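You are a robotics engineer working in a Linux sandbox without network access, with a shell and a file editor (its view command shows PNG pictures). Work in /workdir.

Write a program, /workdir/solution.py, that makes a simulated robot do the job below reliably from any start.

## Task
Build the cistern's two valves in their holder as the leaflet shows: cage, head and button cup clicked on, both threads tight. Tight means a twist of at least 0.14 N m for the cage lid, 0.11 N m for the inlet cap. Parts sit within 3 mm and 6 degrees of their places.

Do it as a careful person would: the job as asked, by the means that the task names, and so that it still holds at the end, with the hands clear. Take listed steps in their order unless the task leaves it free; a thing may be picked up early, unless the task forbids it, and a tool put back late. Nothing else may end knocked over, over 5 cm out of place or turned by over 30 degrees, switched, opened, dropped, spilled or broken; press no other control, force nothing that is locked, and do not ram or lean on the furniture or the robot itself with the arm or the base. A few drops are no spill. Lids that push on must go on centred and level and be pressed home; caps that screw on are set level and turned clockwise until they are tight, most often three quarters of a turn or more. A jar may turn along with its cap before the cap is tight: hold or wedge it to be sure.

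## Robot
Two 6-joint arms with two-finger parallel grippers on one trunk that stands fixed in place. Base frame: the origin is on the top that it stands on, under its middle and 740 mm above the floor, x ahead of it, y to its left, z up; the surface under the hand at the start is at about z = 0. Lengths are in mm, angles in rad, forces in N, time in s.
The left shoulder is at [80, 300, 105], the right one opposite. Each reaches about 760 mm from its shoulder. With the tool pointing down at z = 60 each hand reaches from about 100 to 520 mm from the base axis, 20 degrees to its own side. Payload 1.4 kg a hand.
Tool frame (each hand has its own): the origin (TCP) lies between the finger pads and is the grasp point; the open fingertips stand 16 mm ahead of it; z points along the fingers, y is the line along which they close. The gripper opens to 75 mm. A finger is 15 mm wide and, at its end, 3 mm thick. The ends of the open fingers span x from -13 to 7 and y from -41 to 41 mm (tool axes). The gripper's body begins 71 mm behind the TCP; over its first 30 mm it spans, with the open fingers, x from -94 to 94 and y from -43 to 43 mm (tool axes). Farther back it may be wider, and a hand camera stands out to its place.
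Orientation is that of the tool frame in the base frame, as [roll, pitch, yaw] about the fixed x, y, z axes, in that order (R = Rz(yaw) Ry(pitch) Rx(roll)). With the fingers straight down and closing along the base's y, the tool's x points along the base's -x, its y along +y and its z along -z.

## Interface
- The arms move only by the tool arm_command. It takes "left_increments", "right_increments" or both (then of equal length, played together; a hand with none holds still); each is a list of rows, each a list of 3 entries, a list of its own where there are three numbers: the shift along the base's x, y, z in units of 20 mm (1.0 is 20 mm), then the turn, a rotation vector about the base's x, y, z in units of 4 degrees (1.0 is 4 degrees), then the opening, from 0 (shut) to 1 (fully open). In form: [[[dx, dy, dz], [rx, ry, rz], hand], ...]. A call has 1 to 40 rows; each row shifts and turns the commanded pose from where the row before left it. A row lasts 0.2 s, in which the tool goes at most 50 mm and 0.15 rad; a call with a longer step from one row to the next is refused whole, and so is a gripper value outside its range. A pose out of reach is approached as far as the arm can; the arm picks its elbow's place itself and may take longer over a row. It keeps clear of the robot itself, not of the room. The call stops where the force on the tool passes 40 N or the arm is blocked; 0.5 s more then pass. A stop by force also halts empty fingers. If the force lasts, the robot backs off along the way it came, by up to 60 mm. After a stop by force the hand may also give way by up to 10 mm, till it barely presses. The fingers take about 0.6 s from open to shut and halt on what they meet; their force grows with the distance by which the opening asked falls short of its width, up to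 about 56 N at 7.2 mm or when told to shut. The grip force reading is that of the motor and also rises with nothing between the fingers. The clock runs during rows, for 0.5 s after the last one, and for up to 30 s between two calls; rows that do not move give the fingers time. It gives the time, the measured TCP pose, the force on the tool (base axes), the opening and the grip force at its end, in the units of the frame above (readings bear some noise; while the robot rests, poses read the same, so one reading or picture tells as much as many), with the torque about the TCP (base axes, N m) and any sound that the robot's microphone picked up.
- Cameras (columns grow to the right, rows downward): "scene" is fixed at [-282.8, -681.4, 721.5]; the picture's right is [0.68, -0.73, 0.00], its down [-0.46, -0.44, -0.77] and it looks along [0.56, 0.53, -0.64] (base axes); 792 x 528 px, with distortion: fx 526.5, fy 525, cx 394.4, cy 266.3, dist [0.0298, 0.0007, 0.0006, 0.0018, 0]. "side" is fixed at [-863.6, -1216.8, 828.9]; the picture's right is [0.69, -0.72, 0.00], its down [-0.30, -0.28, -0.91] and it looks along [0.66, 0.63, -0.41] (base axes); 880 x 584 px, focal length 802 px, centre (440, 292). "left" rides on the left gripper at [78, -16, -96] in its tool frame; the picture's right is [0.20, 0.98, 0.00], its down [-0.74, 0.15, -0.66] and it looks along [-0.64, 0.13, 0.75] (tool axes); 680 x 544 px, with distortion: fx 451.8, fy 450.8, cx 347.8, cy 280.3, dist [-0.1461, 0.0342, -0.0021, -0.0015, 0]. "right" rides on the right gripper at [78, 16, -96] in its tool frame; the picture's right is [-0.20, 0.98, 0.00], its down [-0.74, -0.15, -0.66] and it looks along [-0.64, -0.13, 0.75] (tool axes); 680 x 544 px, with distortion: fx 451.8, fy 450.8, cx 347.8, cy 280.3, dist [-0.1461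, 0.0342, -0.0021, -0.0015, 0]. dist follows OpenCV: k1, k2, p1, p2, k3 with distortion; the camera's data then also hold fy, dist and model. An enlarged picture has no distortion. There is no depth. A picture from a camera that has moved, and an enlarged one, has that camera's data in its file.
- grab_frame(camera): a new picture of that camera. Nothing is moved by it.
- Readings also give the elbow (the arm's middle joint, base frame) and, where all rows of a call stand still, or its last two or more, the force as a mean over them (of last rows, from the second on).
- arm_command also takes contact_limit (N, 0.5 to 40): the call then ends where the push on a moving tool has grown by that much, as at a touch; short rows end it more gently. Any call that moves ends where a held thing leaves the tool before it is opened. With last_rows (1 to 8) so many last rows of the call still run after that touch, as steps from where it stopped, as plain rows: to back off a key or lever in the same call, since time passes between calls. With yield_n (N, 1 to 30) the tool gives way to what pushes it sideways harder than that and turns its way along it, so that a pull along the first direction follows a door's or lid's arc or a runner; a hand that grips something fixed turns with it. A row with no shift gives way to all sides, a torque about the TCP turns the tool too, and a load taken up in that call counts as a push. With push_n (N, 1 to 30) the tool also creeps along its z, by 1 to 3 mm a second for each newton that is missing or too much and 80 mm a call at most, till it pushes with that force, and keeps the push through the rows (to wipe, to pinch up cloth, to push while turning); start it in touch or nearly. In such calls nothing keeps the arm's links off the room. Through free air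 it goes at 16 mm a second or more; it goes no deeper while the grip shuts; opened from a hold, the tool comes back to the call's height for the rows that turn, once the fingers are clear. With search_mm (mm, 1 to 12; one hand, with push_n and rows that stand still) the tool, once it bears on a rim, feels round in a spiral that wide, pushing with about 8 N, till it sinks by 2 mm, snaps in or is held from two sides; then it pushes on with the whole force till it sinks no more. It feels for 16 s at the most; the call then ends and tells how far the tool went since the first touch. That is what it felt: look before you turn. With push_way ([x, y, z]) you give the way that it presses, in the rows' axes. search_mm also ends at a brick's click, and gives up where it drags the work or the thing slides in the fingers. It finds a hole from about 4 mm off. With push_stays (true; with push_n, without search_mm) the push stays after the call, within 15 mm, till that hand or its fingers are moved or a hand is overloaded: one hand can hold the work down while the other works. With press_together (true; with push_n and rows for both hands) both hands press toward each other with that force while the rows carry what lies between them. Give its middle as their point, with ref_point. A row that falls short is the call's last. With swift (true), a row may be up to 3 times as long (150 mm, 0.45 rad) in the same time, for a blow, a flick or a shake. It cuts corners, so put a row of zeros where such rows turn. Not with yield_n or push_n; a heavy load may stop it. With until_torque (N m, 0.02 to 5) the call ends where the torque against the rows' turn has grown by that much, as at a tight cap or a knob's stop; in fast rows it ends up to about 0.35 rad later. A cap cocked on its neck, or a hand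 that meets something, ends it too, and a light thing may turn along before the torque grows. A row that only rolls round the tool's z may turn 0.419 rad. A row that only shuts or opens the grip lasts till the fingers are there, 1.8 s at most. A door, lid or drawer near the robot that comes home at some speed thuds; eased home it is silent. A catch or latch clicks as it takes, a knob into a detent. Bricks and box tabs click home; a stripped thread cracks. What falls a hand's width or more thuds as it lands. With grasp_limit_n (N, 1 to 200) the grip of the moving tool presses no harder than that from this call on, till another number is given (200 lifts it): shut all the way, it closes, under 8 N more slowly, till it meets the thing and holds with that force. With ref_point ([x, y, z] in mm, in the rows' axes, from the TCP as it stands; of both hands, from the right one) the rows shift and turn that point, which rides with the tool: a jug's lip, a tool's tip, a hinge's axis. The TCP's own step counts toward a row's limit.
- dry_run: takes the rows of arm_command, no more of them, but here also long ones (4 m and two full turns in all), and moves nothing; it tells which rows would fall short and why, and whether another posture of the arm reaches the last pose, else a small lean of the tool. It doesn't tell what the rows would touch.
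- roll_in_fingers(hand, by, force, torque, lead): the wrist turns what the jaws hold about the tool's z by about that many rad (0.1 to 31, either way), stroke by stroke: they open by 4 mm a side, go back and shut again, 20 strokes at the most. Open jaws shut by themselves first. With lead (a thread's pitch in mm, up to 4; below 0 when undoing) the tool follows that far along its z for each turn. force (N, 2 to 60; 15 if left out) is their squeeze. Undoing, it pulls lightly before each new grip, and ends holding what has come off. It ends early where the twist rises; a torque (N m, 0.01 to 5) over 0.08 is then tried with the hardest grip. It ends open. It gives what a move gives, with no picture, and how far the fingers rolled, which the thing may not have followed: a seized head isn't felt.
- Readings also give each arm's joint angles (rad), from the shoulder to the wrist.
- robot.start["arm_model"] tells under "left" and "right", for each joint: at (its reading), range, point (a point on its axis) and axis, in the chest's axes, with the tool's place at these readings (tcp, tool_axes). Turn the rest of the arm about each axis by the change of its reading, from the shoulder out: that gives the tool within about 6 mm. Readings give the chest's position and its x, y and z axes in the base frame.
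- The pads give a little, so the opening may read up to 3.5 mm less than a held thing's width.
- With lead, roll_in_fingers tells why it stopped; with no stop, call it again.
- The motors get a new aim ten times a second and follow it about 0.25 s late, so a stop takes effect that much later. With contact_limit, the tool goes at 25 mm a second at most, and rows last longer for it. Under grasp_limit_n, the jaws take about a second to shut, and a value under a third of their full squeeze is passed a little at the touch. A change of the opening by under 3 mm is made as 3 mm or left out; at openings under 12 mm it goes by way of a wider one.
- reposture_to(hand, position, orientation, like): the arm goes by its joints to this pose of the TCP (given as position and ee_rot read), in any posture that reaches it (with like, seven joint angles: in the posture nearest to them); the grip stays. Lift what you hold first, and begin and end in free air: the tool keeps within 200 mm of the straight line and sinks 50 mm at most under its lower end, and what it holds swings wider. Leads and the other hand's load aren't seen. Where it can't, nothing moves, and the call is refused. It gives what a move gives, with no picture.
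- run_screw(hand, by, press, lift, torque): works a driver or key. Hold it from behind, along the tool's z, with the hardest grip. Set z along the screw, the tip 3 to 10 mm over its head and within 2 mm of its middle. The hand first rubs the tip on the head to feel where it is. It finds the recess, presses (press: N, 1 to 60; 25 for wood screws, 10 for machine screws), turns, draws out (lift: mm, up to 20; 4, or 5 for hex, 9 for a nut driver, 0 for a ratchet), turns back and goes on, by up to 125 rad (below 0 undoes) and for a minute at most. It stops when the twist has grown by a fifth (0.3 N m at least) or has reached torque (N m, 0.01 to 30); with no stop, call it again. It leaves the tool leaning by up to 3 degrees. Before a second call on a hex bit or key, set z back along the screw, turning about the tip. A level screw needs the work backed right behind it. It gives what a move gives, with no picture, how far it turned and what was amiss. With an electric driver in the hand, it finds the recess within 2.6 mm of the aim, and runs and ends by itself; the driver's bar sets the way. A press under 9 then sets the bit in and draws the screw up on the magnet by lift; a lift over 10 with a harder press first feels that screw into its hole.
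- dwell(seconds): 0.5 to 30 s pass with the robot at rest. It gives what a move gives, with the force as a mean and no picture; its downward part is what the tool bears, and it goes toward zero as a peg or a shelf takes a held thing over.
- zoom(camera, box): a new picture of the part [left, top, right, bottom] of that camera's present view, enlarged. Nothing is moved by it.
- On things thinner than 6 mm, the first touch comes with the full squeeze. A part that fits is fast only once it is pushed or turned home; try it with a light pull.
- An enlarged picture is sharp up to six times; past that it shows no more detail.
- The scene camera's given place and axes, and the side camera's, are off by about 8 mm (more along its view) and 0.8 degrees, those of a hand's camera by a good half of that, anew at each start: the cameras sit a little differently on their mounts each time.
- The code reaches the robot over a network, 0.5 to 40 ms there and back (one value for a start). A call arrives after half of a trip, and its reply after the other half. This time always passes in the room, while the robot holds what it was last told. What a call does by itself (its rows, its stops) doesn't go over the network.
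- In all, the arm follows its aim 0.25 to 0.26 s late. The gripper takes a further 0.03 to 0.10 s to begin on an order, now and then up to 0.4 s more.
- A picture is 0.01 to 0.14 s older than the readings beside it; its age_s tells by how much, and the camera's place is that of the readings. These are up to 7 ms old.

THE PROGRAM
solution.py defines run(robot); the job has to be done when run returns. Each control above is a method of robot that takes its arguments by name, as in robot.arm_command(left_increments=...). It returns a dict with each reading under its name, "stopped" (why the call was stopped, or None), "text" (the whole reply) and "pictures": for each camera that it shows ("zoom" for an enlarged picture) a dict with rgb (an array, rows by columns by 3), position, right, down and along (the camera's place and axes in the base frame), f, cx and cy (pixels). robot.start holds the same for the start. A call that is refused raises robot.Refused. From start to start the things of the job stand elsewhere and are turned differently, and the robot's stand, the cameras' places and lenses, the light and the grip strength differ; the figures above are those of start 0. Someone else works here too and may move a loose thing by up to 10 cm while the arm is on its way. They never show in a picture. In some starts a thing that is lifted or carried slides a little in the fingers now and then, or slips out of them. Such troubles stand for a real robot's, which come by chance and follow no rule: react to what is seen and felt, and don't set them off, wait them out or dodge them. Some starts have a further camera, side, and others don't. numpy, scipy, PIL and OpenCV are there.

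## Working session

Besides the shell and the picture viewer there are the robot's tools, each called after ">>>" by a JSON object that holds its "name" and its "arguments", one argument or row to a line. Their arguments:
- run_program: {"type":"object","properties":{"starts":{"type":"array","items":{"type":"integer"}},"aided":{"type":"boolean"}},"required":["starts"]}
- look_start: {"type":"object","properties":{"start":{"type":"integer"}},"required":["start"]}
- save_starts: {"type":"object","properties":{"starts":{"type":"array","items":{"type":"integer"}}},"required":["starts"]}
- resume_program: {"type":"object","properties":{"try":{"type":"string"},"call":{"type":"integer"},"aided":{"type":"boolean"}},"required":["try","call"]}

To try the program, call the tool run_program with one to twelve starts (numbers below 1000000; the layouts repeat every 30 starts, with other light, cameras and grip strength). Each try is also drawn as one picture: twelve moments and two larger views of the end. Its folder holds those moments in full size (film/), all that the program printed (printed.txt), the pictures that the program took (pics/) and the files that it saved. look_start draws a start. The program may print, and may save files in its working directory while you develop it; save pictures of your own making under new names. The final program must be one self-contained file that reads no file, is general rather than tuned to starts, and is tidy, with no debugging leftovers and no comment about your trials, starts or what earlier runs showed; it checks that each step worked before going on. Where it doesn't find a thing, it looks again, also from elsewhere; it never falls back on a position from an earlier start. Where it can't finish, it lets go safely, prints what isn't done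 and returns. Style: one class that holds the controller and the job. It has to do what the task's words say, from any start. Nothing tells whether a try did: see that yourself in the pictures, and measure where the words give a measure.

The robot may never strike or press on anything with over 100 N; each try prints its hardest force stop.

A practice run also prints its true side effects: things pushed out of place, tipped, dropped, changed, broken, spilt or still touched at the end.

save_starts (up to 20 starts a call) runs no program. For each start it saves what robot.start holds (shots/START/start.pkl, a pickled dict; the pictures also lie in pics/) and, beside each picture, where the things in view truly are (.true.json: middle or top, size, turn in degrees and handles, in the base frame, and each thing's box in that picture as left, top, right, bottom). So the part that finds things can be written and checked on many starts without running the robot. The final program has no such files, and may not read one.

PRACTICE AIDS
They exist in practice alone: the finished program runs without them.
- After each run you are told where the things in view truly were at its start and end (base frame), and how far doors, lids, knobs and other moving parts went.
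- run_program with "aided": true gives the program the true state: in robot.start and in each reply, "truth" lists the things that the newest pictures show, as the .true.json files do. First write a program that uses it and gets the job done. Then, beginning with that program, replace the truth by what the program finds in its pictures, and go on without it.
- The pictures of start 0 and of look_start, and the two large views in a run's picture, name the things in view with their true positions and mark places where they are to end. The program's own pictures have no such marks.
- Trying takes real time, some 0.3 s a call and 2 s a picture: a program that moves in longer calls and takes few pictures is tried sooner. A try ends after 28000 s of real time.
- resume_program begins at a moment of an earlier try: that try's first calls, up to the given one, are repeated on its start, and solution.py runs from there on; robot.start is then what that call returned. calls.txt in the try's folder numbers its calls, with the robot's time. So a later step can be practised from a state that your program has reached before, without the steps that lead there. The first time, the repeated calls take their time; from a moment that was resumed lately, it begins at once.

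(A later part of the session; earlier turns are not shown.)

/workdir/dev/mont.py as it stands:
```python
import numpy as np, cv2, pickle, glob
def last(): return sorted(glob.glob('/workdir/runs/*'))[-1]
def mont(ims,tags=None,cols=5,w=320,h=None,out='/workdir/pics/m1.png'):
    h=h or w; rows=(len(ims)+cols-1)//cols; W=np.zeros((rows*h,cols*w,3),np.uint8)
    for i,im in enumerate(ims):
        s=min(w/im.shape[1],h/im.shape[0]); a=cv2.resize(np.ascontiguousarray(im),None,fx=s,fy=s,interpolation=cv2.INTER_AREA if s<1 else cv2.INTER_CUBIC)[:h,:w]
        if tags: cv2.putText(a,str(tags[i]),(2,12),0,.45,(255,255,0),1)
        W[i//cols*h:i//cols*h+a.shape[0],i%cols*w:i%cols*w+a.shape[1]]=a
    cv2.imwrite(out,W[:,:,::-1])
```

```bash
cd /workdir; cat src/1_base.py
```

```text
"""Builds the cistern's inlet valve and flush valve in their holder.

The hand cameras fit shape models to everything on the table. The same sightings calibrate the arms, whose
readings are a few degrees off. Each part is then picked up, measured in the fingers, set on its place and
checked, in the leaflet's order. Lengths are in mm, angles in rad and poses are 4 x 4 matrices.
"""
from functools import lru_cache
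from types import SimpleNamespace

import cv2
import numpy as np
from scipy import sparse
from scipy.sparse.linalg import spsolve
from scipy.spatial.transform import Rotation

cv2.setNumThreads(1)

# ---------------------------------------------------------------- the robot

HANDS = ('left', 'right')
ARM_BASE = {'left': (60, 300, 0), 'right': (60, -300, 0)}
UPPER_ARM, FOREARM, ELBOW_BEND, WRIST, HAND_LENGTH, TCP_OFFSET = 264, 252.24, .2402, 74, 166.3, 44
JOINT_MIN = np.array([-2.58, -1.535, .3, -1.535, -1.535, -2.059])
JOINT_MAX = np.array([2.58, 2.059, 3.054, 1.535, 1.535, 2.059])
# Expected size of an arm's errors: joint offsets, tilt and shift of its base and of its tool, sag of 4 joints.
ARM_ERRORS = np.array([.025] * 6 + [.02, .02, 5, 5, 5] + [.006, .006, 2, 2, 2] + [.001, .001, .006, .006])
PLAY = np.array([.003] * 3 + [.6] * 3)      # what remains of the tool's pose error once these are known
FULL_OPENING = 75
# Cross sections of a finger: z, front x, back x, and the inner and outer y beyond half the opening.
FINGER = np.array([[14.35, 4.94, -5.77, 0, 2.92], [.85, 4.98, -18.2, .04, 5.25], [-13.4, 5.33, -31, .9, 7.7],
                   [-50.5, 5.13, -66.8, 3.55, 23.45], [-57.3, 3.8, -95, 3.24, 24.45]])
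BODY_ROW = 470                              # below this row a hand camera sees its own gripper

# ---------------------------------------------------------------- the things

# Round parts: colour and half cross section (radius, height), standing the way they are built in.
PARTS = {
    'large gasket': ('black', [(20.3, 0), (28, 0), (28, 9.6), (21.8, 9.6), (20.3, 8.1)]),
    'small gasket': ('black', [(12.2, 0), (19.8, 0), (19.8, 9.2), (13.6, 9.2), (12.2, 7.8)]),
    'inlet riser': ('grey', [(0, 22), (11.7, 22), (11.7, 31.4), (19.8, 31.4), (19.8, 34.5), (13.3, 34.5), (13.3, 80.8), (10.5, 80.8), (10.5, 189.8), (8.4, 192), (0, 192)]),
    'valve seat': ('white', [(0, 22), (19.7, 22), (19.7, 32.7), (28, 32.7), (28, 39.6), (23.3, 39.6), (23.3, 49.3), (21.8, 50.8), (5.1, 50.8), (5.1, 151), (3.4, 152.9), (0, 152.9)]),
    'height ring': ('red', [(11, 0), (16.8, 0), (16.8, 13.9), (11.9, 13.9), (11, 12.6)]),
    'flush seal': ('red', [(5.4, 0), (20.9, 0), (20.9, 3.4), (9.3, 3.4), (9.3, 15.7), (6.1, 15.7), (5.4, 15)]),
    'lift tube': ('grey', [(5.3, 0), (17, 0), (17, 3.3), (10.9, 3.3), (10.9, 84.3), (9.7, 85.7), (6.1, 85.7), (5.3, 85.1)]),
    'inlet float': ('blue', [(11.3, 0), (25.5, 0), (27, 1.5), (27, 45), (24.6, 47.7), (13, 47.7), (11.3, 45.9)]),
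    'flush float': ('yellow', [(11.6, 0), (20.5, 0), (21.5, 1), (21.5, 34), (20.2, 35.7), (12.9, 35.7), (11.6, 34.1)]),
    'inlet head': ('white', [(0, 0), (16, 0), (16, 19.6), (21.1, 19.6), (21.1, 25.7), (18, 25.7), (18, 36.7), (17.2, 37.7), (14.8, 37.7), (14.8, 23.7), (0, 23.7)]),
    'valve cage': ('white', [(25.6, 0), (28, 0), (28, 105.9), (23.6, 105.9), (23.6, 119.8), (21, 119.8), (21, 104), (25.6, 104)]),
    'inlet diaphragm': ('orange', [(0, 0), (13.2, 0), (13.2, 3.7), (5.9, 3.7), (5.9, 25), (4.8, 26.1), (0, 26.1)]),
    'inlet cap': ('grey', [(0, 0), (22.4, 0), (22.4, 15.2), (11.1, 15.2), (11.1, 28), (10, 29.6), (0, 29.6)]),
    'cage lid': ('blue', [(8.9, 0), (28.1, 0), (28.1, 15.4), (12.9, 15.4), (12.9, 26.4), (11.8, 27.7), (8.9, 27.7)]),
    'button cup': ('chrome', [(0, 0), (17, 0), (17, 13.4), (24.7, 13.4), (24.7, 26.7), (22.8, 26.7), (21.6, 25.4), (21.6, 14.8), (0, 14.8)]),
    'full flush ring': ('chrome', [(9.5, 0), (20.2, 0), (20.9, .7), (20.9, 20), (19.7, 21.6), (10.6, 21.6), (9.5, 20.3)]),
    'half flush stud': ('green', [(0, 0), (7.8, 0), (8.8, 1), (8.8, 29.2), (7.8, 30.5), (0, 30.5)]),
}
PEGS = {'inlet riser': 7.8, 'valve seat': 12.9}     # half side of the square peg under the part
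PEG_LENGTH = 22
HOLDER_TOP = 39.6
SOCKET_Y = {'flush': 68, 'inlet': -68}              # along the holder, whose x axis points to the leaflet
BLOCKS = {'flush block': 14, 'inlet block': 8.5}    # loose wooden blocks, by half the side of their socket
# Hues as log(red / green) and log(blue / green), both taken relative to the table.
HUES = {'table': (0, 0), 'plain': (.28, -.01), 'wood': (.52, -.36), 'red': (1.28, -.01), 'orange': (.84, -.86),
        'yellow': (.46, -1.28), 'green': (-.5, -.5), 'blue': (-.35, .47)}
TABLE_HUE = (-.29, -.04, 4.7)
BRIGHTNESS = {'black': (-9, -.3), 'grey': (-.8, .7), 'white': (-.5, 9), 'chrome': (-9, 9)}

# ---------------------------------------------------------------- poses


def shift(x, y=None, z=None):
    """Translation by (x, y, z), or by an array of such vectors."""
    p = np.asarray(x, float) if y is None else np.stack(np.broadcast_arrays(x, y, z), -1)
    pose = np.tile(np.eye(4), p.shape[:-1] + (1, 1))
    pose[..., :3, 3] = p
    return pose


def turn(axis, angle):
    """Rotation about 'x', 'y' or 'z' by an angle or an array of angles."""
    i, j = {'x': (1, 2), 'y': (2, 0), 'z': (0, 1)}[axis]
    pose = np.tile(np.eye(4), np.shape(angle) + (1, 1))
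    pose[..., i, i] = pose[..., j, j] = np.cos(angle)
    pose[..., j, i] = np.sin(angle)
    pose[..., i, j] = -pose[..., j, i]
    return pose


def twist(e):
    """Pose from a rotation vector and a shift."""
    e = np.asarray(e, float)
    pose = shift(e[..., 3:])
    pose[..., :3, :3] = Rotation.from_rotvec(e[..., :3].reshape(-1, 3)).as_matrix().reshape(e.shape[:-1] + (3, 3))
    return pose


def change(a, b):
    """Turn and shift, in base axes, that take pose a to pose b."""
    spin = b[..., :3, :3] @ np.swapaxes(a[..., :3, :3], -1, -2)
    spin = Rotation.from_matrix(spin.reshape(-1, 3, 3)).as_rotvec().reshape(spin.shape[:-1])
    return np.concatenate([spin, b[..., :3, 3] - a[..., :3, 3]], -1)


def changed(pose, e):
    """The pose after a turn about its own origin and a shift, both in base axes."""
    out = twist(e) @ pose
    out[..., :3, 3] = pose[..., :3, 3] + np.asarray(e)[..., 3:]
    return out


def inverse(pose):
    return np.linalg.inv(pose)


def apply(pose, points):
    points = np.asarray(points, float)
    if points.ndim == 1:
        return pose[..., :3, :3] @ points + pose[..., :3, 3]
    return points @ np.swapaxes(pose[..., :3, :3], -1, -2) + pose[..., None, :3, 3]


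def adjoint(pose):
    """Carries a small twist from the frame 'pose' into the frame that 'pose' is given in."""
    out = np.zeros(pose.shape[:-2] + (6, 6))
    out[..., :3, :3] = out[..., 3:, 3:] = pose[..., :3, :3]
    out[..., 3:, :3] = np.cross(pose[..., :3, 3:], pose[..., :3, :3], axis=-2)
    return out


def norm(v):
    return np.linalg.norm(v, axis=-1)


def unit(v):
    return v / (norm(v)[..., None] + 1e-12)


def wrap(angle, period=2 * np.pi):
    return (angle + period / 2) % period - period / 2


def leaning(azimuth, tilt):
    """Tool pointing down, its fingers leaning by tilt towards the azimuth (camera on the low side)."""
    return turn('z', azimuth) @ turn('y', np.pi - np.asarray(tilt))


# ---------------------------------------------------------------- arm kinematics

def links(hand, q):
    """Frames at the shoulder, elbow, two wrist joints and the tool for joint angles q."""
    q = np.moveaxis(q, -1, 0)
    shoulder = shift(ARM_BASE[hand]) @ turn('z', q[0]) @ shift(20, 0, 105) @ turn('y', q[1])
    elbow = shoulder @ shift(0, 0, UPPER_ARM) @ turn('y', q[2] - ELBOW_BEND)
    pitch = elbow @ shift(0, 0, FOREARM) @ turn('y', q[3] + ELBOW_BEND)
    yaw = pitch @ shift(0, 0, WRIST) @ turn('x', q[4])
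    return shoulder, elbow, pitch, yaw, yaw @ turn('z', q[5]) @ shift(TCP_OFFSET, 0, HAND_LENGTH)


def forward(hand, q):
    return links(hand, q)[-1]


def joints(hand, pose):
    """Joint angles for tool poses; poses out of reach give a straight elbow, which is out of range."""
    x, y, z = np.moveaxis(apply(pose, (-TCP_OFFSET, 0, -HAND_LENGTH)) - ARM_BASE[hand], -1, 0)
    base = np.arctan2(y, x)
    m = turn('z', -base) @ pose
    pitch = np.arctan2(m[..., 0, 2], m[..., 2, 2]) % (2 * np.pi)
    out, up = np.hypot(x, y) - 20 - WRIST * np.sin(pitch), z - 105 - WRIST * np.cos(pitch)
    bend = np.arccos(np.clip((out ** 2 + up ** 2 - UPPER_ARM ** 2 - FOREARM ** 2) / (2 * UPPER_ARM * FOREARM), -1, 1))
    lift = np.arctan2(out, up) - np.arctan2(FOREARM * np.sin(bend), UPPER_ARM + FOREARM * np.cos(bend))
    return np.stack([base, lift, bend + ELBOW_BEND, pitch - lift - bend - ELBOW_BEND,
                     -np.arcsin(np.clip(m[..., 1, 2], -1, 1)), np.arctan2(m[..., 1, 0], m[..., 1, 1])], -1)


def joint_margin(q):
    return np.minimum(q - JOINT_MIN, JOINT_MAX - q).min(-1)


def joint_errors(q, errors):
    """How far the joints truly are from their readings: an offset, and sag under the weight they carry."""
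    upper, fore, pitch = q[..., 1], q[..., 1] + q[..., 2] - ELBOW_BEND, q[..., 1:4].sum(-1)
    wrist = np.sin(pitch) * (.9 + .57 * np.cos(q[..., 4]))
    elbow = wrist + 4.85 * np.sin(fore)
    zero = 0 * wrist
    load = np.stack([zero, elbow + 8.25 * np.sin(upper), elbow, wrist, .57 * np.cos(pitch) * np.sin(q[..., 4]), zero], -1)
    return errors[..., :6] + load * errors[..., [16, 16, 17, 18, 19, 19]]


def mount_errors(hand, errors):
    """Where the arm's base and its tool truly are, relative to where they should be."""
    def pose(e):
        return twist(np.insert(e, 2, 0, axis=-1))
    return shift(ARM_BASE[hand]) @ pose(errors[..., 6:11]) @ inverse(shift(ARM_BASE[hand])), pose(errors[..., 11:16])


def true_pose(hand, q, errors):
    base, tool = mount_errors(hand, errors)
    return base @ forward(hand, q + joint_errors(q, errors)) @ tool


def true_joints(hand, pose, errors):
    """The joint readings at which the tool truly is at the pose."""
    base, tool = mount_errors(hand, errors)
    q = joints(hand, inverse(base) @ pose @ inverse(tool))
    return q - joint_errors(q - errors[:6], errors)
```

```bash
cd /workdir; cat src/2_shapes.py src/3_more.py
```

```text
# ---------------------------------------------------------------- shape models

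def circle(radius, z, y=0):
    angle = np.linspace(0, 2 * np.pi, int(radius * 4) + 8, endpoint=False)
    c, s = np.cos(angle), np.sin(angle)
    return np.c_[radius * c, radius * s + y, z + 0 * c, -s, c, 0 * c]


def line(a, b, trim=0):
    a, b = np.array(a, float), np.array(b, float)
    way = unit(b - a)
    along = np.arange(trim + .75, norm(b - a) - trim, 1.5)[:, None]
    return np.c_[a + way * along, way + 0 * along]


def rectangle(half_x, half_y, z, y=0, trim=1):
    corners = np.array([(half_x, half_y, 0), (-half_x, half_y, 0), (-half_x, -half_y, 0), (half_x, -half_y, 0)])
    return [line(a + (0, y, z), b + (0, y, z), trim) for a, b in zip(corners, np.roll(corners, 1, 0))]


@lru_cache(None)
def shape(name):
    """A thing as tubes (z0, z1, inner and outer radius), boxes (middle, half size) and edges (point, tangent)."""
    tubes, boxes, edges, walls = [], [], [], []
    if name in PARTS:
        colour, profile = PARTS[name]
        sides = list(zip(profile, profile[1:] + profile[:1]))
        levels = sorted({z for _, z in profile})
        for z0, z1 in zip(levels, levels[1:]):
            radii = sorted(np.interp(z, *zip(*sorted([a[::-1], b[::-1]]))) for a, b in sides
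                           if min(a[1], b[1]) <= z0 and max(a[1], b[1]) >= z1 for z in (z0, z1))
            tubes.append((z0, z1, radii[1], radii[-2]))
        edges = [circle(r, z) for r, z in profile if r]
        walls = [(a[0], z) for a, b in sides if a[0] == b[0] > 0 for z in np.arange(a[1] + .75, b[1], 1.5)]
        if name in PEGS:
            half = PEGS[name]
            boxes = [(0, 0, PEG_LENGTH / 2, half, half, PEG_LENGTH / 2)]
            edges += rectangle(half, half, 0)
            edges += [line((x, y, 0), (x, y, PEG_LENGTH)) for x in (-half, half) for y in (-half, half)]
        height, radius = levels[-1], max(r for r, _ in profile)
    elif name == 'holder':
        colour, height, radius = 'wood', HOLDER_TOP, 150
        boxes = [(0, 2.8, height / 2, 55, 135, height / 2)]
        edges = rectangle(55, 135, height, 2.8, 7) + rectangle(55, 135, 0, 2.8, 7)
        for y, half, ring in ((SOCKET_Y['flush'], 14, 29.3), (SOCKET_Y['inlet'], 8.5, 21.3)):
            edges += rectangle(half, half, height, y) + [circle(r, height + 2.9, y) for r in (ring, ring + 2.5)]
    elif name in BLOCKS:
        colour, height, radius = 'wood', 26, 50
        boxes = [(0, 0, 13, 35, 35, 13)]
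        edges = rectangle(35, 35, 26, 0, 5) + rectangle(35, 35, 0, 0, 5) + rectangle(BLOCKS[name], BLOCKS[name], 26)
    period = 0 if name in PARTS and name not in PEGS else 2 * np.pi if name == 'holder' else np.pi / 2
    return SimpleNamespace(colour=colour, height=height, radius=radius, period=period, edges=np.vstack(edges),
                           tubes=np.reshape(tubes, (-1, 4)), boxes=np.reshape(boxes, (-1, 6)),
                           walls=np.reshape(walls, (-1, 2)), middle=np.array([0, 0, height / 2]))


def blocks_rays(name, start, end, shrink):
    """Which of the segments from start to end (in the thing's frame) pass through it."""
    model = shape(name)
    start, way = start[:, None], (end - start)[:, None] + 1e-9
    hit = np.zeros(len(start), bool)
    if len(model.tubes):
        z0, z1, inner, outer = model.tubes.T
        a, b = (z0 - start[..., 2]) / way[..., 2], (z1 - start[..., 2]) / way[..., 2]
        enter, leave = np.maximum(np.minimum(a, b), 0), np.minimum(np.maximum(a, b), 1)
        ww, sw, ss = ((u[..., :2] * v[..., :2]).sum(-1) for u, v in ((way, way), (start, way), (start, start)))
        near, first, last = (ss + t * (2 * sw + t * ww) for t in (np.clip(-sw / ww, enter, leave), enter, leave))
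        hit |= ((enter < leave) & (near < (outer - shrink) ** 2)
                & (np.maximum(first, last) > (inner + shrink * (inner > 0)) ** 2)).any(1)
    if len(model.boxes):
        middle, half = (model.boxes[:, :3] - start) / way, (model.boxes[:, 3:] - shrink) / abs(way)
        hit |= (np.maximum((middle - half).max(-1), 0) < np.minimum((middle + half).min(-1), 1)).any(1)
    return hit


def outline(name, eye, every=1):
    """Visible edge points seen from the eye, their normals across the view, and which of them are on the
    silhouette (there the normal points outward)."""
    model = shape(name)
    edges = [model.edges[::every]]
    radius, z = model.walls[::every].T
    seen = radius < np.hypot(eye[0], eye[1])
    for side in (-1, 1):
        angle = np.arctan2(eye[1], eye[0]) + side * np.arccos(radius[seen] / np.hypot(eye[0], eye[1]))
        edges.append(np.c_[radius[seen] * np.cos(angle), radius[seen] * np.sin(angle), z[seen],
                           np.tile([0, 0, 1], (seen.sum(), 1))])
    edges = np.vstack(edges)
    sight = unit(eye - edges[:, :3])
    seen = ~blocks_rays(name, edges[:, :3] + .8 * sight, eye, .3)
    points, normals, sight = edges[seen, :3], unit(np.cross(edges[seen, 3:], sight[seen])), sight[seen]
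    beside = points + np.reshape([-.5, .5, -1.8, 1.8], (4, 1, 1)) * normals
    solid = blocks_rays(name, np.vstack(beside - 400 * sight), np.vstack(beside + 400 * sight), 0).reshape(4, -1)
    rim = solid[0] != solid[1]
    keep = rim | solid.all(0)               # a crease right beside the silhouette cannot be told from it
    return points[keep], np.where(solid[1][:, None], -normals, normals)[keep], rim[keep]


@lru_cache(None)
def template(name, azimuth, polar):
    """Points just inside and just outside a thing's silhouette, for a direction of view given in degrees."""
    model = shape(name)
    sight = apply(turn('z', np.radians(azimuth)) @ turn('y', np.radians(polar)), (0, 0, 1))
    points, normals, rim = outline(name, model.middle + (350 + model.radius) * sight)
    inside = points[~rim] if model.colour != 'wood' else points[rim] * (.5, .5, 1)
    gap = 5 if model.colour == 'wood' else 2.2
    inside, outside = np.vstack([points[rim] - gap * normals[rim], inside[::3]]), points[rim] + gap * normals[rim]
    if model.colour == 'chrome':            # its sides mirror the table
        inside = inside[inside[:, 2] > model.height - 5]
    return np.array([p[np.linspace(0, len(p) - 1, 32).astype(int)] for p in (inside, outside)]).reshape(-1, 3)


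@lru_cache(None)
def rests(name):
    """A thing's poses at rest on a level face, its middle over the origin."""
    model = shape(name)
    poses = {'upright': np.eye(4)}
    if name in PARTS:
        rim = np.array([p for p in PARTS[name][1] + [(PEGS.get(name, 0), 0)] if p[0]], float)
        weight = (model.tubes[:, 1] - model.tubes[:, 0]) * (model.tubes[:, 3] ** 2 - model.tubes[:, 2] ** 2)
        centre = np.average(model.tubes[:, :2].mean(1), weights=weight)
        tilts = np.radians(np.arange(55, 126))
        drop = (rim[:, :1] * np.sin(tilts) - (rim[:, 1:] - centre) * np.cos(tilts)).max(0)
        lows = [i for i in range(1, len(tilts) - 1) if drop[i - 1] > drop[i] <= drop[i + 1]]
        for label, tilt in [('upside down', np.pi)] * (name not in PEGS) + [('lying', tilts[i]) for i in
                                                                              sorted(lows, key=lambda i: drop[i])[:1]]:
            pose = turn('y', tilt) @ shift(-model.middle)
            poses[label] = shift(0, 0, -apply(pose, np.c_[rim[:, 0], 0 * rim[:, 0], rim[:, 1]])[:, 2].min()) @ pose
    return poses


# ---------------------------------------------------------------- pictures

@lru_cache(None)
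def hue_tables():
    """For each hue, how well every pair of log ratios matches it; shine pales a colour, shade deepens it."""
    grid = np.stack(np.meshgrid(*[np.arange(-128, 128) / 64] * 2, indexing='ij'), -1)
    plain, match = np.array(HUES['plain']), {}
    for name, hue in HUES.items():
        way = hue - plain + 1e-6
        low, high = {'table': (.8, 1.6), 'wood': (.65, 1.5)}.get(name, (.55, 1.6))
        along = np.clip((grid - plain) @ way / (way @ way), low, high)
        match[name] = 1 / (.03 + norm(grid - plain - along[..., None] * way)) ** 4
    return {name: (m / sum(match.values())).astype(np.float32) for name, m in match.items()}


def make_view(picture, table):
    """A picture freed of distortion, with its pixels' hues relative to the table's."""
    rgb, f, centre = picture['rgb'], picture['f'], np.array([picture['cx'], picture['cy']]) - .5
    if 'dist' in picture:
        lens = np.array([[f, 0, centre[0]], [0, picture['fy'], centre[1]], [0, 0, 1]])
        ideal = np.array([[f, 0, centre[0]], [0, f, centre[1]], [0, 0, 1]])
        maps = cv2.initUndistortRectifyMap(lens, np.array(picture['dist']), None, ideal, rgb.shape[1::-1], cv2.CV_32FC1)
        rgb = cv2.remap(rgb, *maps, cv2.INTER_CUBIC, borderMode=cv2.BORDER_REPLICATE)
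    image = cv2.GaussianBlur(rgb.astype(np.float32), (0, 0), .8)
    tone = cv2.transform(np.log(image + 6), np.float32([[1, -1, 0], [0, -1, 1], [1 / 3] * 3]))
    sample = tone[::6, ::6].reshape(-1, 3)
    for reach in (.15, .08):
        alike = sample[(norm(sample[:, :2] - table[:2]) < reach) & (abs(sample[:, 2] - table[2]) < .8)]
        if len(alike) > 600:
            table = np.median(alike, 0)
    tone -= np.float32(table)
    cell = np.clip(tone[..., :2] * 64 + 128.5, 0, 255).astype(np.uint16)
    u, _, v = np.linalg.svd(np.c_[picture['right'], picture['down'], picture['along']])
    pose = shift(picture['position'])
    pose[:3, :3] = u @ v
    return SimpleNamespace(image=image, f=f, centre=centre, pose=pose, table=table, colours={},
                           hue=cell[..., 0] * 256 + cell[..., 1], light=tone[..., 2].copy(),
                           fingers=np.zeros(rgb.shape[:2], bool), tool=None)


def colour_map(view, colour):
    """For each pixel, how surely it has that colour."""
    if colour not in view.colours:
        match = hue_tables()['plain' if colour in BRIGHTNESS else colour].ravel()[view.hue]
        if colour in BRIGHTNESS:
            low, high = BRIGHTNESS[colour]
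            match *= np.clip(np.minimum(view.light - low, high - view.light) / .2 + .5, 0, 1)
        view.colours[colour] = match
    return view.colours[colour]


def project(view, points):
    """Pixels of points given in the camera's frame."""
    return points[..., :2] / np.maximum(points[..., 2:], 1) * view.f + view.centre


def pixels_at(image, uv, outside):
    x, y = np.moveaxis((uv + .5).astype(np.int32), -1, 0)
    rows, columns = image.shape
    within = (x > 2) & (y > 2) & (x < columns - 3) & (y < rows - 3)
    return np.where(within, image[y * within, x * within], outside)


def find_edges(view, uv, across, reach, colour=None, rim=None):
    """Distance along 'across' from each pixel to the likeliest edge within reach, and that edge's strength.
    On a silhouette, edges with the colour inside and not outside are preferred."""
    steps = np.arange(-reach - 1.5, reach + 1.6, .5)
    spots = (uv[:, None] + across[:, None] * steps[:, None]).astype(np.float32)
    along = (across[:, None, ::-1] * (1.5, -1.5)).astype(np.float32)
    strip = sum(cv2.remap(view.image, spots + k * along, None, cv2.INTER_LINEAR, borderMode=cv2.BORDER_REPLICATE)
                for k in (-1, 0, 1)) / 3
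    slope, steps = norm(strip[:, 4:] - strip[:, :-4]) / 2, steps[3:-3]
    peak = (slope[:, 1:-1] >= slope[:, :-2]) & (slope[:, 1:-1] > slope[:, 2:])
    score = np.sqrt(slope[:, 1:-1]) * peak * np.exp(-(steps / reach) ** 2)
    if colour is not None:
        inner, outer = (pixels_at(colour_map(view, colour), spots[:, 3:-3] + k * across[:, None], .5) for k in (-2, 2))
        score *= np.where(rim[:, None], (.2 + inner) * (1.3 - outer), 1)
    best, rows = score.argmax(1), np.arange(len(uv))
    a, b, c = (slope[rows, best + k] for k in range(3))
    found = score.max(1) > 0
    return (steps[best] + .25 * (a - c) / np.minimum(a - 2 * b + c, -1e-6)) * found, b * found


def edge_slopes(view, points, normals):
    """For edge points in the camera's frame: their pixels, the picture's direction across each edge, and how many
    pixels it moves that way for each mm that the point moves."""
    uv = project(view, points)
    normals = unit(normals - unit(points) * (normals * unit(points)).sum(1)[:, None])
    across = unit(normals[:, :2])
    return uv, across, np.c_[across, -(across * points[:, :2]).sum(1) / points[:, 2]] * view.f / points[:, 2:]


def finger_corners(opening):
    return np.array([[[(front, side * (opening / 2 + inner), z), (front, side * (opening / 2 + outer), z),
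                       (back, side * (opening / 2 + outer), z), (back, side * (opening / 2 + inner), z)]
                      for z, front, back, inner, outer in FINGER] for side in (-1, 1)])


def finger_mask(view, tool, opening):
    """The pixels that the fingers cover; 'tool' is the tool's pose in the camera's frame."""
    mask = np.zeros(view.hue.shape, np.uint8)
    for finger in project(view, apply(tool, finger_corners(opening))):
        for a, b in zip(finger, finger[1:]):
            cv2.fillConvexPoly(mask, np.int32(cv2.convexHull(np.float32(np.r_[a, b])) * 16), 1, shift=4)
    return mask


def fit_fingers(view, tool, opening):
    """Corrects the tool's pose in the camera's frame from the fingers' silhouettes; also gives their match."""
    edges = np.vstack([line(a, b) for finger in finger_corners(opening)
                       for a, b in [*zip(finger[:-1].reshape(-1, 3), finger[1:].reshape(-1, 3)),
                                    *zip(finger[0], np.roll(finger[0], 1, 0))]])
    dark = colour_map(view, 'chrome')

    def silhouette(pose):
        points = apply(pose, edges[:, :3])
        uv, across, slope = edge_slopes(view, points, np.cross(edges[:, 3:] @ pose[:3, :3].T, points))
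        mask = finger_mask(view, pose, opening)
        out = pixels_at(mask, uv - 2 * across, 1) - pixels_at(mask, uv + 2 * across, 1).astype(float)
        keep = (out != 0) & (uv[:, 1] < BODY_ROW)
        return points[keep], uv[keep], (across * out[:, None])[keep], (slope * out[:, None])[keep]

    def refine(pose):
        for reach in (12, 9, 6, 4, 3, 2, 2):
            points, uv, across, slope = silhouette(pose)
            offset, strength = find_edges(view, uv, across, reach)
            weight = np.minimum(strength / 10, 1) / (1 + (offset / (.3 * reach)) ** 2)
            jacobian, prior = np.c_[np.cross(points, slope), slope], np.array([3e5] * 3 + [1.] * 3)
            away = change(np.eye(4), pose @ inverse(tool))
            pose = twist(np.linalg.solve(jacobian.T * weight @ jacobian + np.diag(prior),
                                         jacobian.T * weight @ offset - prior * away)) @ pose
        return pose, np.mean((abs(offset) < .7) & (strength > 3))

    def align(pose):
        points, uv, across, _ = (a[::3] for a in silhouette(pose))
        moves = np.mgrid[-12:12.1:.6, -12:12.1:.6].reshape(2, -1).T
        moved = uv + moves[:, None] * view.f / points[:, 2:]
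        score = (pixels_at(dark, moved - 4 * across, 0) - pixels_at(dark, moved + 4 * across, 0)).mean(1)
        return shift(*moves[score.argmax()], 0) @ pose

    return max((refine(align(shift(0, 0, z) @ tool)) for z in range(-20, 21, 4)), key=lambda fit: fit[1])


def hidden(view, points, others):
    """Which points (base frame) lie outside the picture, or behind the fingers or any of the other things."""
    uv = project(view, apply(inverse(view.pose), points))
    fingers = pixels_at(view.fingers.view(np.uint8), uv, 2)
    out = (fingers == 2) | (fingers == 1) & (apply(inverse(view.tool), points)[:, 0] < FINGER[0, 1] + 1)
    eye = view.pose[:3, 3]
    start = points + 1.5 * unit(eye - points)
    for other in others:
        back = inverse(other.pose)
        out |= blocks_rays(other.name, apply(back, start), apply(back, eye), -.3)
    return out


def in_line(view, name, pose, things):
    """The things that may stand between the camera and that thing."""
    def cone(n, p):
        way = apply(p, shape(n).middle) - view.pose[:3, 3]
        size = np.hypot(shape(n).radius, shape(n).height / 2)
        return unit(way), np.arcsin(min(1, size / norm(way))), norm(way), size
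    way, spread, far, size = cone(name, pose)
    cones = [(thing, *cone(thing.name, thing.pose)) for thing in things if thing.name != name]
    return [t for t, w, s, f, z in cones if np.arccos(min(1, w @ way)) < spread + s and f - z < far + size]


def fit_shape(view, name, pose, frame, sigma, others=(), reach=(9, 6, 4, 3, 2, 2), prior=None):
    """Fits a thing's edges to the picture, from a pose near the truth. The thing may leave the pose 'prior' by about
    sigma: turns and shifts along the axes of 'frame'. Gives the pose, how well it matches and what the picture alone
    tells about it, or None where too little of it shows."""
    model, camera, prior = shape(name), inverse(view.pose), pose if prior is None else prior
    others = in_line(view, name, pose, others)
    pixel = norm(apply(camera @ pose, model.middle)) / view.f
    e = change(np.eye(4), inverse(frame) @ pose @ inverse(prior) @ frame)
    stiffness, colour = 1 / np.square(sigma), model.colour if model.colour != 'chrome' else None
    for i, r in enumerate(reach):
        if i % 2 == 0:
            points, normals, rim = outline(name, apply(inverse(pose), view.pose[:3, 3]), int(2.5 * pixel + .5) or 1)
            seen = ~hidden(view, apply(pose, points), others)
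            share = seen.mean() if len(seen) else 0
            points, normals, rim = points[seen], normals[seen], rim[seen]
            if rim.sum() < 8:
                return None
        relative = camera @ pose
        uv, across, slope = edge_slopes(view, apply(relative, points), normals @ relative[:3, :3].T)
        offset, strength = find_edges(view, uv, across, r, colour, rim)
        weight = np.minimum(strength / 10, 1) ** 2 / (1 + (offset / (.45 * r)) ** 2) ** 2
        weight *= np.where(rim | (r < 4.5) | (colour is None), 1, .2)
        slope = slope @ relative[:3, :3]
        jacobian = np.c_[np.cross(points, slope), slope]
        information, pull = jacobian.T * weight @ jacobian, jacobian.T * weight @ offset
        carry, measured = adjoint(inverse(pose) @ frame), pose
        e = e + np.linalg.solve(carry.T @ information @ carry / r + np.diag(stiffness), carry.T @ pull / r - stiffness * e)
        pose = frame @ twist(e) @ inverse(frame) @ prior
    sharp = np.minimum(strength / 4, 1) * np.exp(-(offset / max(1.3, .45 / pixel)) ** 2)
    inner, outer = (pixels_at(colour_map(view, model.colour), uv + k * across / pixel, .5) for k in (-1.5, 1.5))
    filled = inner[points[:, 2] > model.height - 3] if model.colour == 'chrome' else inner[rim]
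    return SimpleNamespace(name=name, pose=pose, share=share, count=len(points), strain=norm(e / sigma), uv=uv,
                           rim=sharp[rim].mean(), creases=sharp[~rim].sum() / max(1, (~rim).sum()),
                           filled=filled.sum() / max(1, len(filled)), spilled=outer[rim].mean(),
                           relative=camera @ measured, information=information, pull=pull)


def rank_poses(view, name, poses, match):
    """How well each pose's silhouette covers the matching pixels; unknown pixels are NaN in 'match'."""
    model, eye = shape(name), view.pose[:3, 3]
    sight = unit(((eye - apply(poses, model.middle))[:, None] @ poses[:, :3, :3])[:, 0])
    azimuth, polar = np.arctan2(sight[:, 1], sight[:, 0]), np.arccos(sight[:, 2])
    if name in PARTS:
        poses, azimuth = poses @ turn('z', azimuth), 0 * azimuth
    keys, index = np.unique(np.rint(np.degrees(azimuth) / 30 % 12) * 100 + np.degrees(polar) // 8, return_inverse=True)
    templates = np.float32([template(name, key // 100 * 30, key % 100 * 8 + 4) for key in keys])
    relative, scores = np.float32(inverse(view.pose) @ poses), []
    for i in range(0, len(poses), 2000):
        batch = relative[i:i + 2000]
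        points = templates[index[i:i + 2000]] @ np.swapaxes(batch[:, :3, :3], 1, 2) + batch[:, None, :3, 3]
        values = pixels_at(match, project(view, points), np.nan).reshape(len(batch), 2, -1)
        known = (values == values).sum(2)
        mean = np.nansum(values, 2) / (known + 3)
        scores.append((mean[:, 0] - mean[:, 1]) * (known.min(1) >= 13))
    return np.concatenate(scores)


FOUND, TRACKED = .62, .5                    # the quality that a fit needs for a new thing and for a known one
STANDING = (.003, .003, 10, 100, 100, .2)   # how far a thing may be from the pose that it is first noted at
LYING = (.2, .2, 10, 100, 100, 10)


def quality(fit):
    """How well a fit matches, from 0 to 1."""
    colour = fit.filled * (1 - .6 * fit.spilled)
    return (.6 * fit.rim + .4 * fit.creases) * min(1, .3 + colour) * min(1, .5 + fit.share) * min(1, 1.3 - .1 * fit.strain)
```

```bash
cd /workdir; cat src/4_core.py src/5_see.py; cat dev/build.py dev/replay.py
```

```text
class ValveBuilder:
    """The controller and the job."""

    def __init__(self, robot):
        self.robot, self.reading = robot, robot.start
        self.command = {hand: self.read_pose(hand) for hand in HANDS}
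        self.opening = {hand: FULL_OPENING for hand in HANDS}
        self.errors = {hand: np.zeros(len(ARM_ERRORS)) for hand in HANDS}
        self.play = {hand: np.zeros(6) for hand in HANDS}
        self.table = {hand: np.array(TABLE_HUE) for hand in HANDS}
        self.held = {hand: None for hand in HANDS}
        self.shots, self.things, self.sightings = [], [], []
        self.known = {}
        self.stated_mount, self.mount = {}, {}
        for hand in HANDS:
            view = make_view(robot.start['pictures'][hand], self.table[hand])
            self.stated_mount[hand] = inverse(view.pose) @ self.command[hand]
            self.mount[hand], _ = fit_fingers(view, self.stated_mount[hand], self.reading[hand + '_width'])

    def read_pose(self, hand):
        return twist([*Rotation.from_euler('xyz', self.reading[hand + '_ee_rot']).as_rotvec(),
                      *self.reading[hand + '_position']])

    # ------------------------------------------------------------ seeing

    def take_view(self, hand):
        """A new picture of that hand's camera, placed by the arm's present calibration."""
        self.reading = self.robot.grab_frame(camera=hand)
        view = make_view(self.reading['pictures'][hand], self.table[hand])
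        self.table[hand] = view.table
        view.shot = SimpleNamespace(hand=hand, q=joints(hand, view.pose @ self.stated_mount[hand]), play=np.zeros(6),
                                    index=None)
        mask = finger_mask(view, self.mount[hand], self.reading[hand + '_width'])
        (x0, y0), (x1, y1) = project(view, apply(self.mount[hand], [(6, -30, -56), (6, 30, -56)]))
        rows, columns = np.ogrid[:mask.shape[0], :mask.shape[1]]
        mask[rows > y0 + (columns - x0) * (y1 - y0) / (x1 - x0)] = 1
        view.fingers = cv2.dilate(mask, np.ones((9, 9), np.uint8)) > 0
        self.place_view(view)
        return view

    def place_view(self, view):
        shot = view.shot
        view.tool = changed(true_pose(shot.hand, shot.q, self.errors[shot.hand]), shot.play)
        view.pose = view.tool @ inverse(self.mount[shot.hand])

    def add_thing(self, name, pose, sigma):
        """Notes a thing at a new place; sigma tells how far it may be from there (base axes, about its middle)."""
        thing = SimpleNamespace(name=name, pose=pose, prior=pose, sigma=np.array(sigma, float), index=len(self.things),
                                hits=0, misses=0, quality=0)
        self.things.append(thing)
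        self.known[name] = thing
        return thing

    def add_sighting(self, view, thing, fit):
        if view.shot.index is None:
            view.shot.index = len(self.shots)
            self.shots.append(view.shot)
        model = shape(thing.name)
        carry = adjoint(shift(model.middle))
        information = carry.T @ fit.information @ carry * .5 + np.diag([1e-2] * 3 + [1e-6] * 3)
        spread = np.linalg.inv(information)
        floor = np.diag([(.15 / max(model.radius, model.height / 2)) ** 2] * 3 + [.15 ** 2] * 3)
        sight = unit(inverse(fit.relative)[:3, 3] - model.middle) * norm(fit.relative[:3, 3])
        floor[3:, 3:] += np.outer(sight, sight) * (.15 / model.radius) ** 2
        self.sightings.append((view.shot.index, thing.index, fit.relative @ shift(model.middle),
                               spread @ carry.T @ fit.pull * .5, np.linalg.inv(np.linalg.cholesky(spread + floor))))
        thing.hits += 1
        thing.quality = max(thing.quality, quality(fit))

    def adjust(self, rounds=2):
        """Brings the arms' errors and the things' poses into best agreement with all sightings so far."""
        if not self.sightings:
            return
        shot, thing, seen, offset, whiten = (np.array(column) for column in zip(*self.sightings))
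        side = np.array([HANDS.index(s.hand) for s in self.shots])
        q, count, size = np.array([s.q for s in self.shots]), len(shot), len(ARM_ERRORS)
        middles = shift([shape(t.name).middle for t in self.things])
        period = np.array([shape(t.name).period for t in self.things])[thing]
        mounts = inverse(np.array([self.mount[hand] for hand in HANDS]))[side[shot]]
        sigma = np.r_[ARM_ERRORS, ARM_ERRORS, np.ravel([t.sigma for t in self.things]), np.tile(PLAY, len(q))]

        def spread_over(values, columns, total):
            return sparse.bsr_matrix((values, columns, np.arange(count + 1)), shape=(6 * count, total * values.shape[2]))

        for _ in range(rounds):
            tools = np.zeros((size + 1, len(q), 4, 4))
            for i, hand in enumerate(HANDS):
                varied = self.errors[hand] + np.r_[np.zeros((1, size)), np.diag(ARM_ERRORS) * .01]
                tools[:, side == i] = true_pose(hand, q[side == i], varied[:, None])
            by_error = np.moveaxis(change(tools[:1], tools[1:]), 0, -1) / (ARM_ERRORS * .01)
            play = np.array([s.play for s in self.shots])
            poses = np.array([t.pose for t in self.things]) @ middles
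            tool = changed(tools[0], play)[shot]
            back = inverse(tool @ mounts @ seen)
            d = back @ poses[thing]
            spin = wrap(np.arctan2(d[:, 1, 0], d[:, 0, 0]), period + 1e-9)
            residual = (whiten @ (np.c_[-d[:, 1, 2], d[:, 0, 2], spin, d[:, :3, 3]] - offset)[..., None])[..., 0]
            weight = 1 / np.sqrt(1 + (residual ** 2).sum(1) / 20)
            by_thing, by_tool = (whiten * weight[:, None, None] @ adjoint(back @ shift(p[:, :3, 3]))
                                 for p in (poses[thing], tool))
            jacobian = sparse.hstack([spread_over(-by_tool @ by_error[shot], side[shot], 2),
                                      spread_over(by_thing, thing, len(self.things)),
                                      spread_over(-by_tool, shot, len(q))]).tocsr() @ sparse.diags(sigma)
            moved = change(np.array([t.prior for t in self.things]) @ middles, poses)
            state = np.r_[self.errors['left'], self.errors['right'], moved.ravel(), play.ravel()] / sigma
            step = sigma * spsolve((jacobian.T @ jacobian + sparse.identity(len(sigma))).tocsc(),
                                   -jacobian.T @ (residual * weight[:, None]).ravel() - state)
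            for i, hand in enumerate(HANDS):
                self.errors[hand] = self.errors[hand] + step[i * size:(i + 1) * size]
            step = step[2 * size:].reshape(-1, 6)
            for t, pose in zip(self.things, changed(poses, step[:len(poses)]) @ inverse(middles)):
                t.pose = pose
            for s, e in zip(self.shots, step[len(poses):]):
                s.play = s.play + e
        self.residual = norm(residual)

    def obstacles(self, skip=()):
        """The known things and what the hands hold."""
        return [t for t in self.known.values() if t.name not in skip]

    def doubt(self, hand):
        """How far off, in mm, a known thing may appear to that hand's camera."""
        return 5 + 30 / (1 + sum(s.hand == hand for s in self.shots)) ** 1.5

    def fit_on_table(self, view, name, pose, doubt, loose=False):
        tilt = .2 if loose else doubt / 800
        sigma = (tilt, tilt, .2 if loose or shape(name).period else tilt, doubt, doubt, 8 if loose else doubt / 4)
        return fit_shape(view, name, pose, shift(apply(pose, shape(name).middle)), sigma, self.obstacles())

    def track(self, view, thing, doubt):
        """Fits a known thing where it is expected."""
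        name, pose, model = thing.name, thing.pose, shape(thing.name)
        middle = apply(inverse(view.pose) @ pose, model.middle)
        margin = view.f * max(model.radius, model.height / 2) / max(middle[2], 1) * .6
        if not 70 < middle[2] < 650 or (abs(project(view, middle) - view.centre) > view.centre + margin).any():
            return None
        if doubt > 6:
            steps = np.arange(-doubt, doubt + .1, 2)
            poses = shift(*np.meshgrid(steps, steps), 0).reshape(-1, 4, 4) @ pose
            score = rank_poses(view, name, poses, np.where(view.fingers, np.nan, colour_map(view, model.colour)))
            pose = poses[(score - .003 * norm(poses[:, :3, 3] - pose[:3, 3])).argmax()]
        return self.fit_on_table(view, name, pose, doubt)

    def proposals(self, view, name, match, states, level=0, near=None):
        """The poses, resting on a level face, that best explain the matching pixels."""
        model, found = shape(name), []
        for state in states:
            if state not in rests(name):
                continue
            rest = shift(0, 0, level) @ rests(name)[state]
            height = apply(rest, model.middle)[2]
            big = model.colour == 'wood' or state == 'lying' and model.height > 60
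            pixels = np.mgrid[0:match.shape[1]:8 if big else 4, 0:match.shape[0]:8 if big else 4].reshape(2, -1).T
            size = int(min(model.radius, 12 if big else 30) * 2.5)
            cover = cv2.blur(np.nan_to_num(match), (size, size))[pixels[:, 1], pixels[:, 0]]
            pixels = pixels[cover > (.4 if big else .1)]
            rays = np.c_[(pixels - view.centre) / view.f, np.ones(len(pixels))] @ view.pose[:3, :3].T
            depth = (height - view.pose[2, 3]) / np.minimum(rays[:, 2], -1e-6)
            spots = (view.pose[:3, 3] + rays * depth[:, None])[(depth > 80) & (depth < 600)] * (1, 1, 0)
            spots = spots[self.on_table(spots) if near is None else norm(spots[:, :2] - near[0][:2]) < near[1]]
            grain = 12 if name == 'holder' else 5 if big else 2
            spots = spots[np.unique(np.rint(spots[:, 0] / grain) * 1e4 + np.rint(spots[:, 1] / grain), return_index=True)[1]]
            angles = np.radians(np.arange(-70, 71, 5) if name == 'holder' else np.arange(0, 90, 10) if name in BLOCKS
                                else np.arange(0, 360, 7.5 if big else 20) if state == 'lying' else [0])
            if not len(spots):
                continue
            spots = spots[::len(spots) * len(angles) // 30000 + 1]
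            poses = (shift(spots)[:, None] @ (turn('z', angles) @ rest)).reshape(-1, 4, 4)
            score = rank_poses(view, name, poses, match)
            for _ in range(3):
                best = score.argmax()
                if score[best] < .3:
                    break
                found.append((state, self.polish(view, name, poses[best], match, big)))
                score[(norm(apply(poses, model.middle) - apply(poses[best], model.middle)) < model.radius)
                      & (poses[:, :3, 2] @ poses[best, :3, 2] > 0)] = 0
        return found

    def polish(self, view, name, pose, match, big):
        """Slides and turns a proposal to where it covers the matching pixels best; turns a peg to match its edges."""
        middle = shift(apply(pose, shape(name).middle))
        if big:
            x, y, a = np.mgrid[-8:8.1:2, -8:8.1:2, -.08:.081:.02].reshape(3, -1)
            poses = middle @ shift(x, y, 0) @ turn('z', a) @ inverse(middle) @ pose
            pose = poses[rank_poses(view, name, poses, match).argmax()]
        return pose

    def on_table(self, spots):
        """Which spots lie where the job's things can be."""
        ok = (spots[:, 0] > -20) & (spots[:, 0] < 900) & (abs(spots[:, 1]) < 850)
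        if 'holder' in self.known:
            x, y, _ = apply(inverse(self.known['holder'].pose), spots).T
            ok &= (abs(y) < 620) & (x > -480) & (x < 300)
        return ok

    def search(self, view, names, states=None, level=0, near=None):
        """Looks for things whose place is not known and notes those that match well."""
        unknown = view.fingers.astype(np.uint8)
        for thing in self.obstacles():
            points = apply(inverse(view.pose) @ thing.pose, shape(thing.name).edges[::5, :3])
            if points[:, 2].min() > 30 and (thing.name in PARTS or set(names) & set(BLOCKS) and not set(names) & set(PARTS)):
                cv2.fillConvexPoly(unknown, np.int32(cv2.convexHull(np.float32(project(view, points)))), 1)
        fits = []
        for name in names:
            match = colour_map(view, shape(name).colour) * (1 - unknown)
            if name != 'holder':            # floor, wall and furniture are broader than any part
                small = cv2.resize(np.uint8(match > .5), None, fx=.25, fy=.25, interpolation=cv2.INTER_NEAREST)
                broad = cv2.morphologyEx(small, cv2.MORPH_OPEN, np.ones((45, 45), np.uint8), borderValue=0)
                match *= 1 - cv2.resize(broad, match.shape[::-1], interpolation=cv2.INTER_NEAREST)
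            if match.sum() < 150:
                continue
            usual = ('upright', 'lying') if shape(name).height > 100 else ('upright',)
            for state, pose in self.proposals(view, name, np.where(unknown, np.float32('nan'), match), states or usual,
                                              level, near):
                fit = self.fit_on_table(view, name, pose, self.doubt(view.shot.hand), state == 'lying')
                if fit and name in PEGS:
                    fit = self.best_spin(fit, lambda p: self.fit_on_table(view, name, p, 5, state == 'lying'))
                if fit:
                    fit.state, fit.level = state, level
                    fits.append(fit)
        self.tried = fits
        taken = []
        for fit in sorted(fits, key=lambda f: -quality(f) - .001 * shape(f.name).height):
            hull = cv2.convexHull(np.float32(fit.uv))
            if quality(fit) < FOUND or fit.name in self.known or any(
                    cv2.intersectConvexConvex(hull, other)[0] > .6 * cv2.contourArea(hull) for other in taken):
                continue
            taken += [hull] * (fit.name in PARTS)
            thing = self.add_thing(fit.name, fit.pose, LYING if fit.state == 'lying' else STANDING)
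            if fit.state != 'lying':
                rest = shift(0, 0, level) @ rests(fit.name)[fit.state]
                spin = fit.pose @ inverse(rest)
                thing.prior = shift(spin[:3, 3] * (1, 1, 0)) @ turn('z', np.arctan2(spin[1, 0], spin[0, 0])) @ rest
            self.add_sighting(view, thing, fit)

    @staticmethod
    def best_spin(fit, refit):
        """The best of the fits with the square peg turned in steps."""
        fits = [fit] + [refit(fit.pose @ turn('z', a)) for a in np.radians([22, 45, 68])]
        return max(filter(None, fits), key=lambda f: f.rim + f.creases)

    def observe(self, hand, wanted=()):
        """Takes a picture, measures the known things in it anew and searches it for the wanted ones."""
        view = self.take_view(hand)
        waiting, doubt = list(self.known.values()), self.doubt(hand)
        self.tracked = []
        for last in (False, True):
            fits = [(thing, self.track(view, thing, doubt)) for thing in waiting]
            waiting, good = [], False
            for thing, fit in fits:
                if fit and quality(fit) >= TRACKED and (last or doubt < 7 or quality(fit) >= FOUND):
                    self.add_sighting(view, thing, fit)
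                    self.tracked.append(fit)
                    good = True
                elif fit and last:
                    thing.misses += fit.share > .7
                    self.tracked.append(fit)
                elif fit:
                    waiting.append(thing)
            if good:
                self.adjust()
                self.place_view(view)
                doubt = 7
        for thing in list(self.known.values()):
            if thing.misses > thing.hits:
                del self.known[thing.name]
        count = len(self.sightings)
        for group in (['holder'], BLOCKS, PARTS):
            names = [name for name in group if name in wanted and name not in self.known]
            if names:
                self.search(view, names)
        if len(self.sightings) > count:
            self.adjust()
            self.place_view(view)
        return view

import glob,sys
src=''.join(open(f).read() for f in sorted(glob.glob('/workdir/src/[0-9]*.py')))
if len(sys.argv)>1: src+='\n\n'+open(sys.argv[1]).read()
open('/workdir/solution.py','w').write(src); open('/workdir/dev/sol.py','w').write(src)
import json, glob, pickle, re, time, sys, os
from sol import *
from mont import mont
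np.set_printoptions(precision=2,suppress=True,linewidth=200)
def pic(f):
    p=json.load(open(f[:-3]+'json')); p['rgb']=cv2.imread(f)[:,:,::-1].copy(); return p
class Replay:
    def __init__(s,run):
        s.n=int(run.split('start')[1]); s.start=pickle.load(open(f'/workdir/shots/{s.n}/start.pkl','rb'))
        s.files=[f for f in sorted(glob.glob(f'/workdir/runs/{run}/pics/*.png')) if re.search('(left|right).png',f)]
        s.truth={}
        for f in glob.glob(f'/workdir/shots/{s.n}/pics/*.true.json'):
            for t in json.load(open(f))['things']: s.truth[t['name']]=t
    def grab_frame(s,camera):
        f=s.files.pop(0); return {'pictures':{camera:pic(f)},camera+'_width':75. if '/000' in f else 3.75}
def paint(view,fits):
    im=np.uint8(np.clip(view.image,0,255))
    for f,col in fits:
        for x,y in f.uv: cv2.circle(im,(int(x*16),int(y*16)),12,col,-1,cv2.LINE_AA,4)
        cv2.putText(im,'%s %.2f'%(f.name.split()[-1],quality(f)),tuple(np.int32(f.uv.mean(0))),0,.6,col,2)
    return im
if __name__=='__main__':
  for run in sys.argv[1:]:
    R=Replay(run); b=ValveBuilder(R); ims=[]; t0=time.time(); n=len(R.files)
    while R.files:
        h='left' if 'left' in R.files[0] else 'right'; k=set(b.known); b.tried=[]; v=b.observe(h,['holder',*BLOCKS,*PARTS])
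        ims.append(paint(v,[(f,(255,0,255)) for f in b.tracked]+[(f,(255,255,0)) for f in b.tried if quality(f)>.45])[:480])
    print(run,'%.1f s/view'%((time.time()-t0)/n),'res',np.percentile(b.residual,[50,90]),'missing',[p for p in ['holder',*BLOCKS,*PARTS] if p not in b.known],'dropped',[t.name for t in b.things if b.known.get(t.name) is not t])
    print('; '.join('%s %d/%d %.2f %s'%(n.split()[-1],t.hits,t.misses,t.quality,(apply(t.pose,shape(n).middle)-R.truth[n]['centre']).round().astype(int) if n in R.truth else '') for n,t in b.known.items()))
    mont(ims,None,6,330,233); pickle.dump({k:v for k,v in b.__dict__.items() if k!='robot'},open(f'/workdir/runs/{run}/b.pkl','wb'))
```

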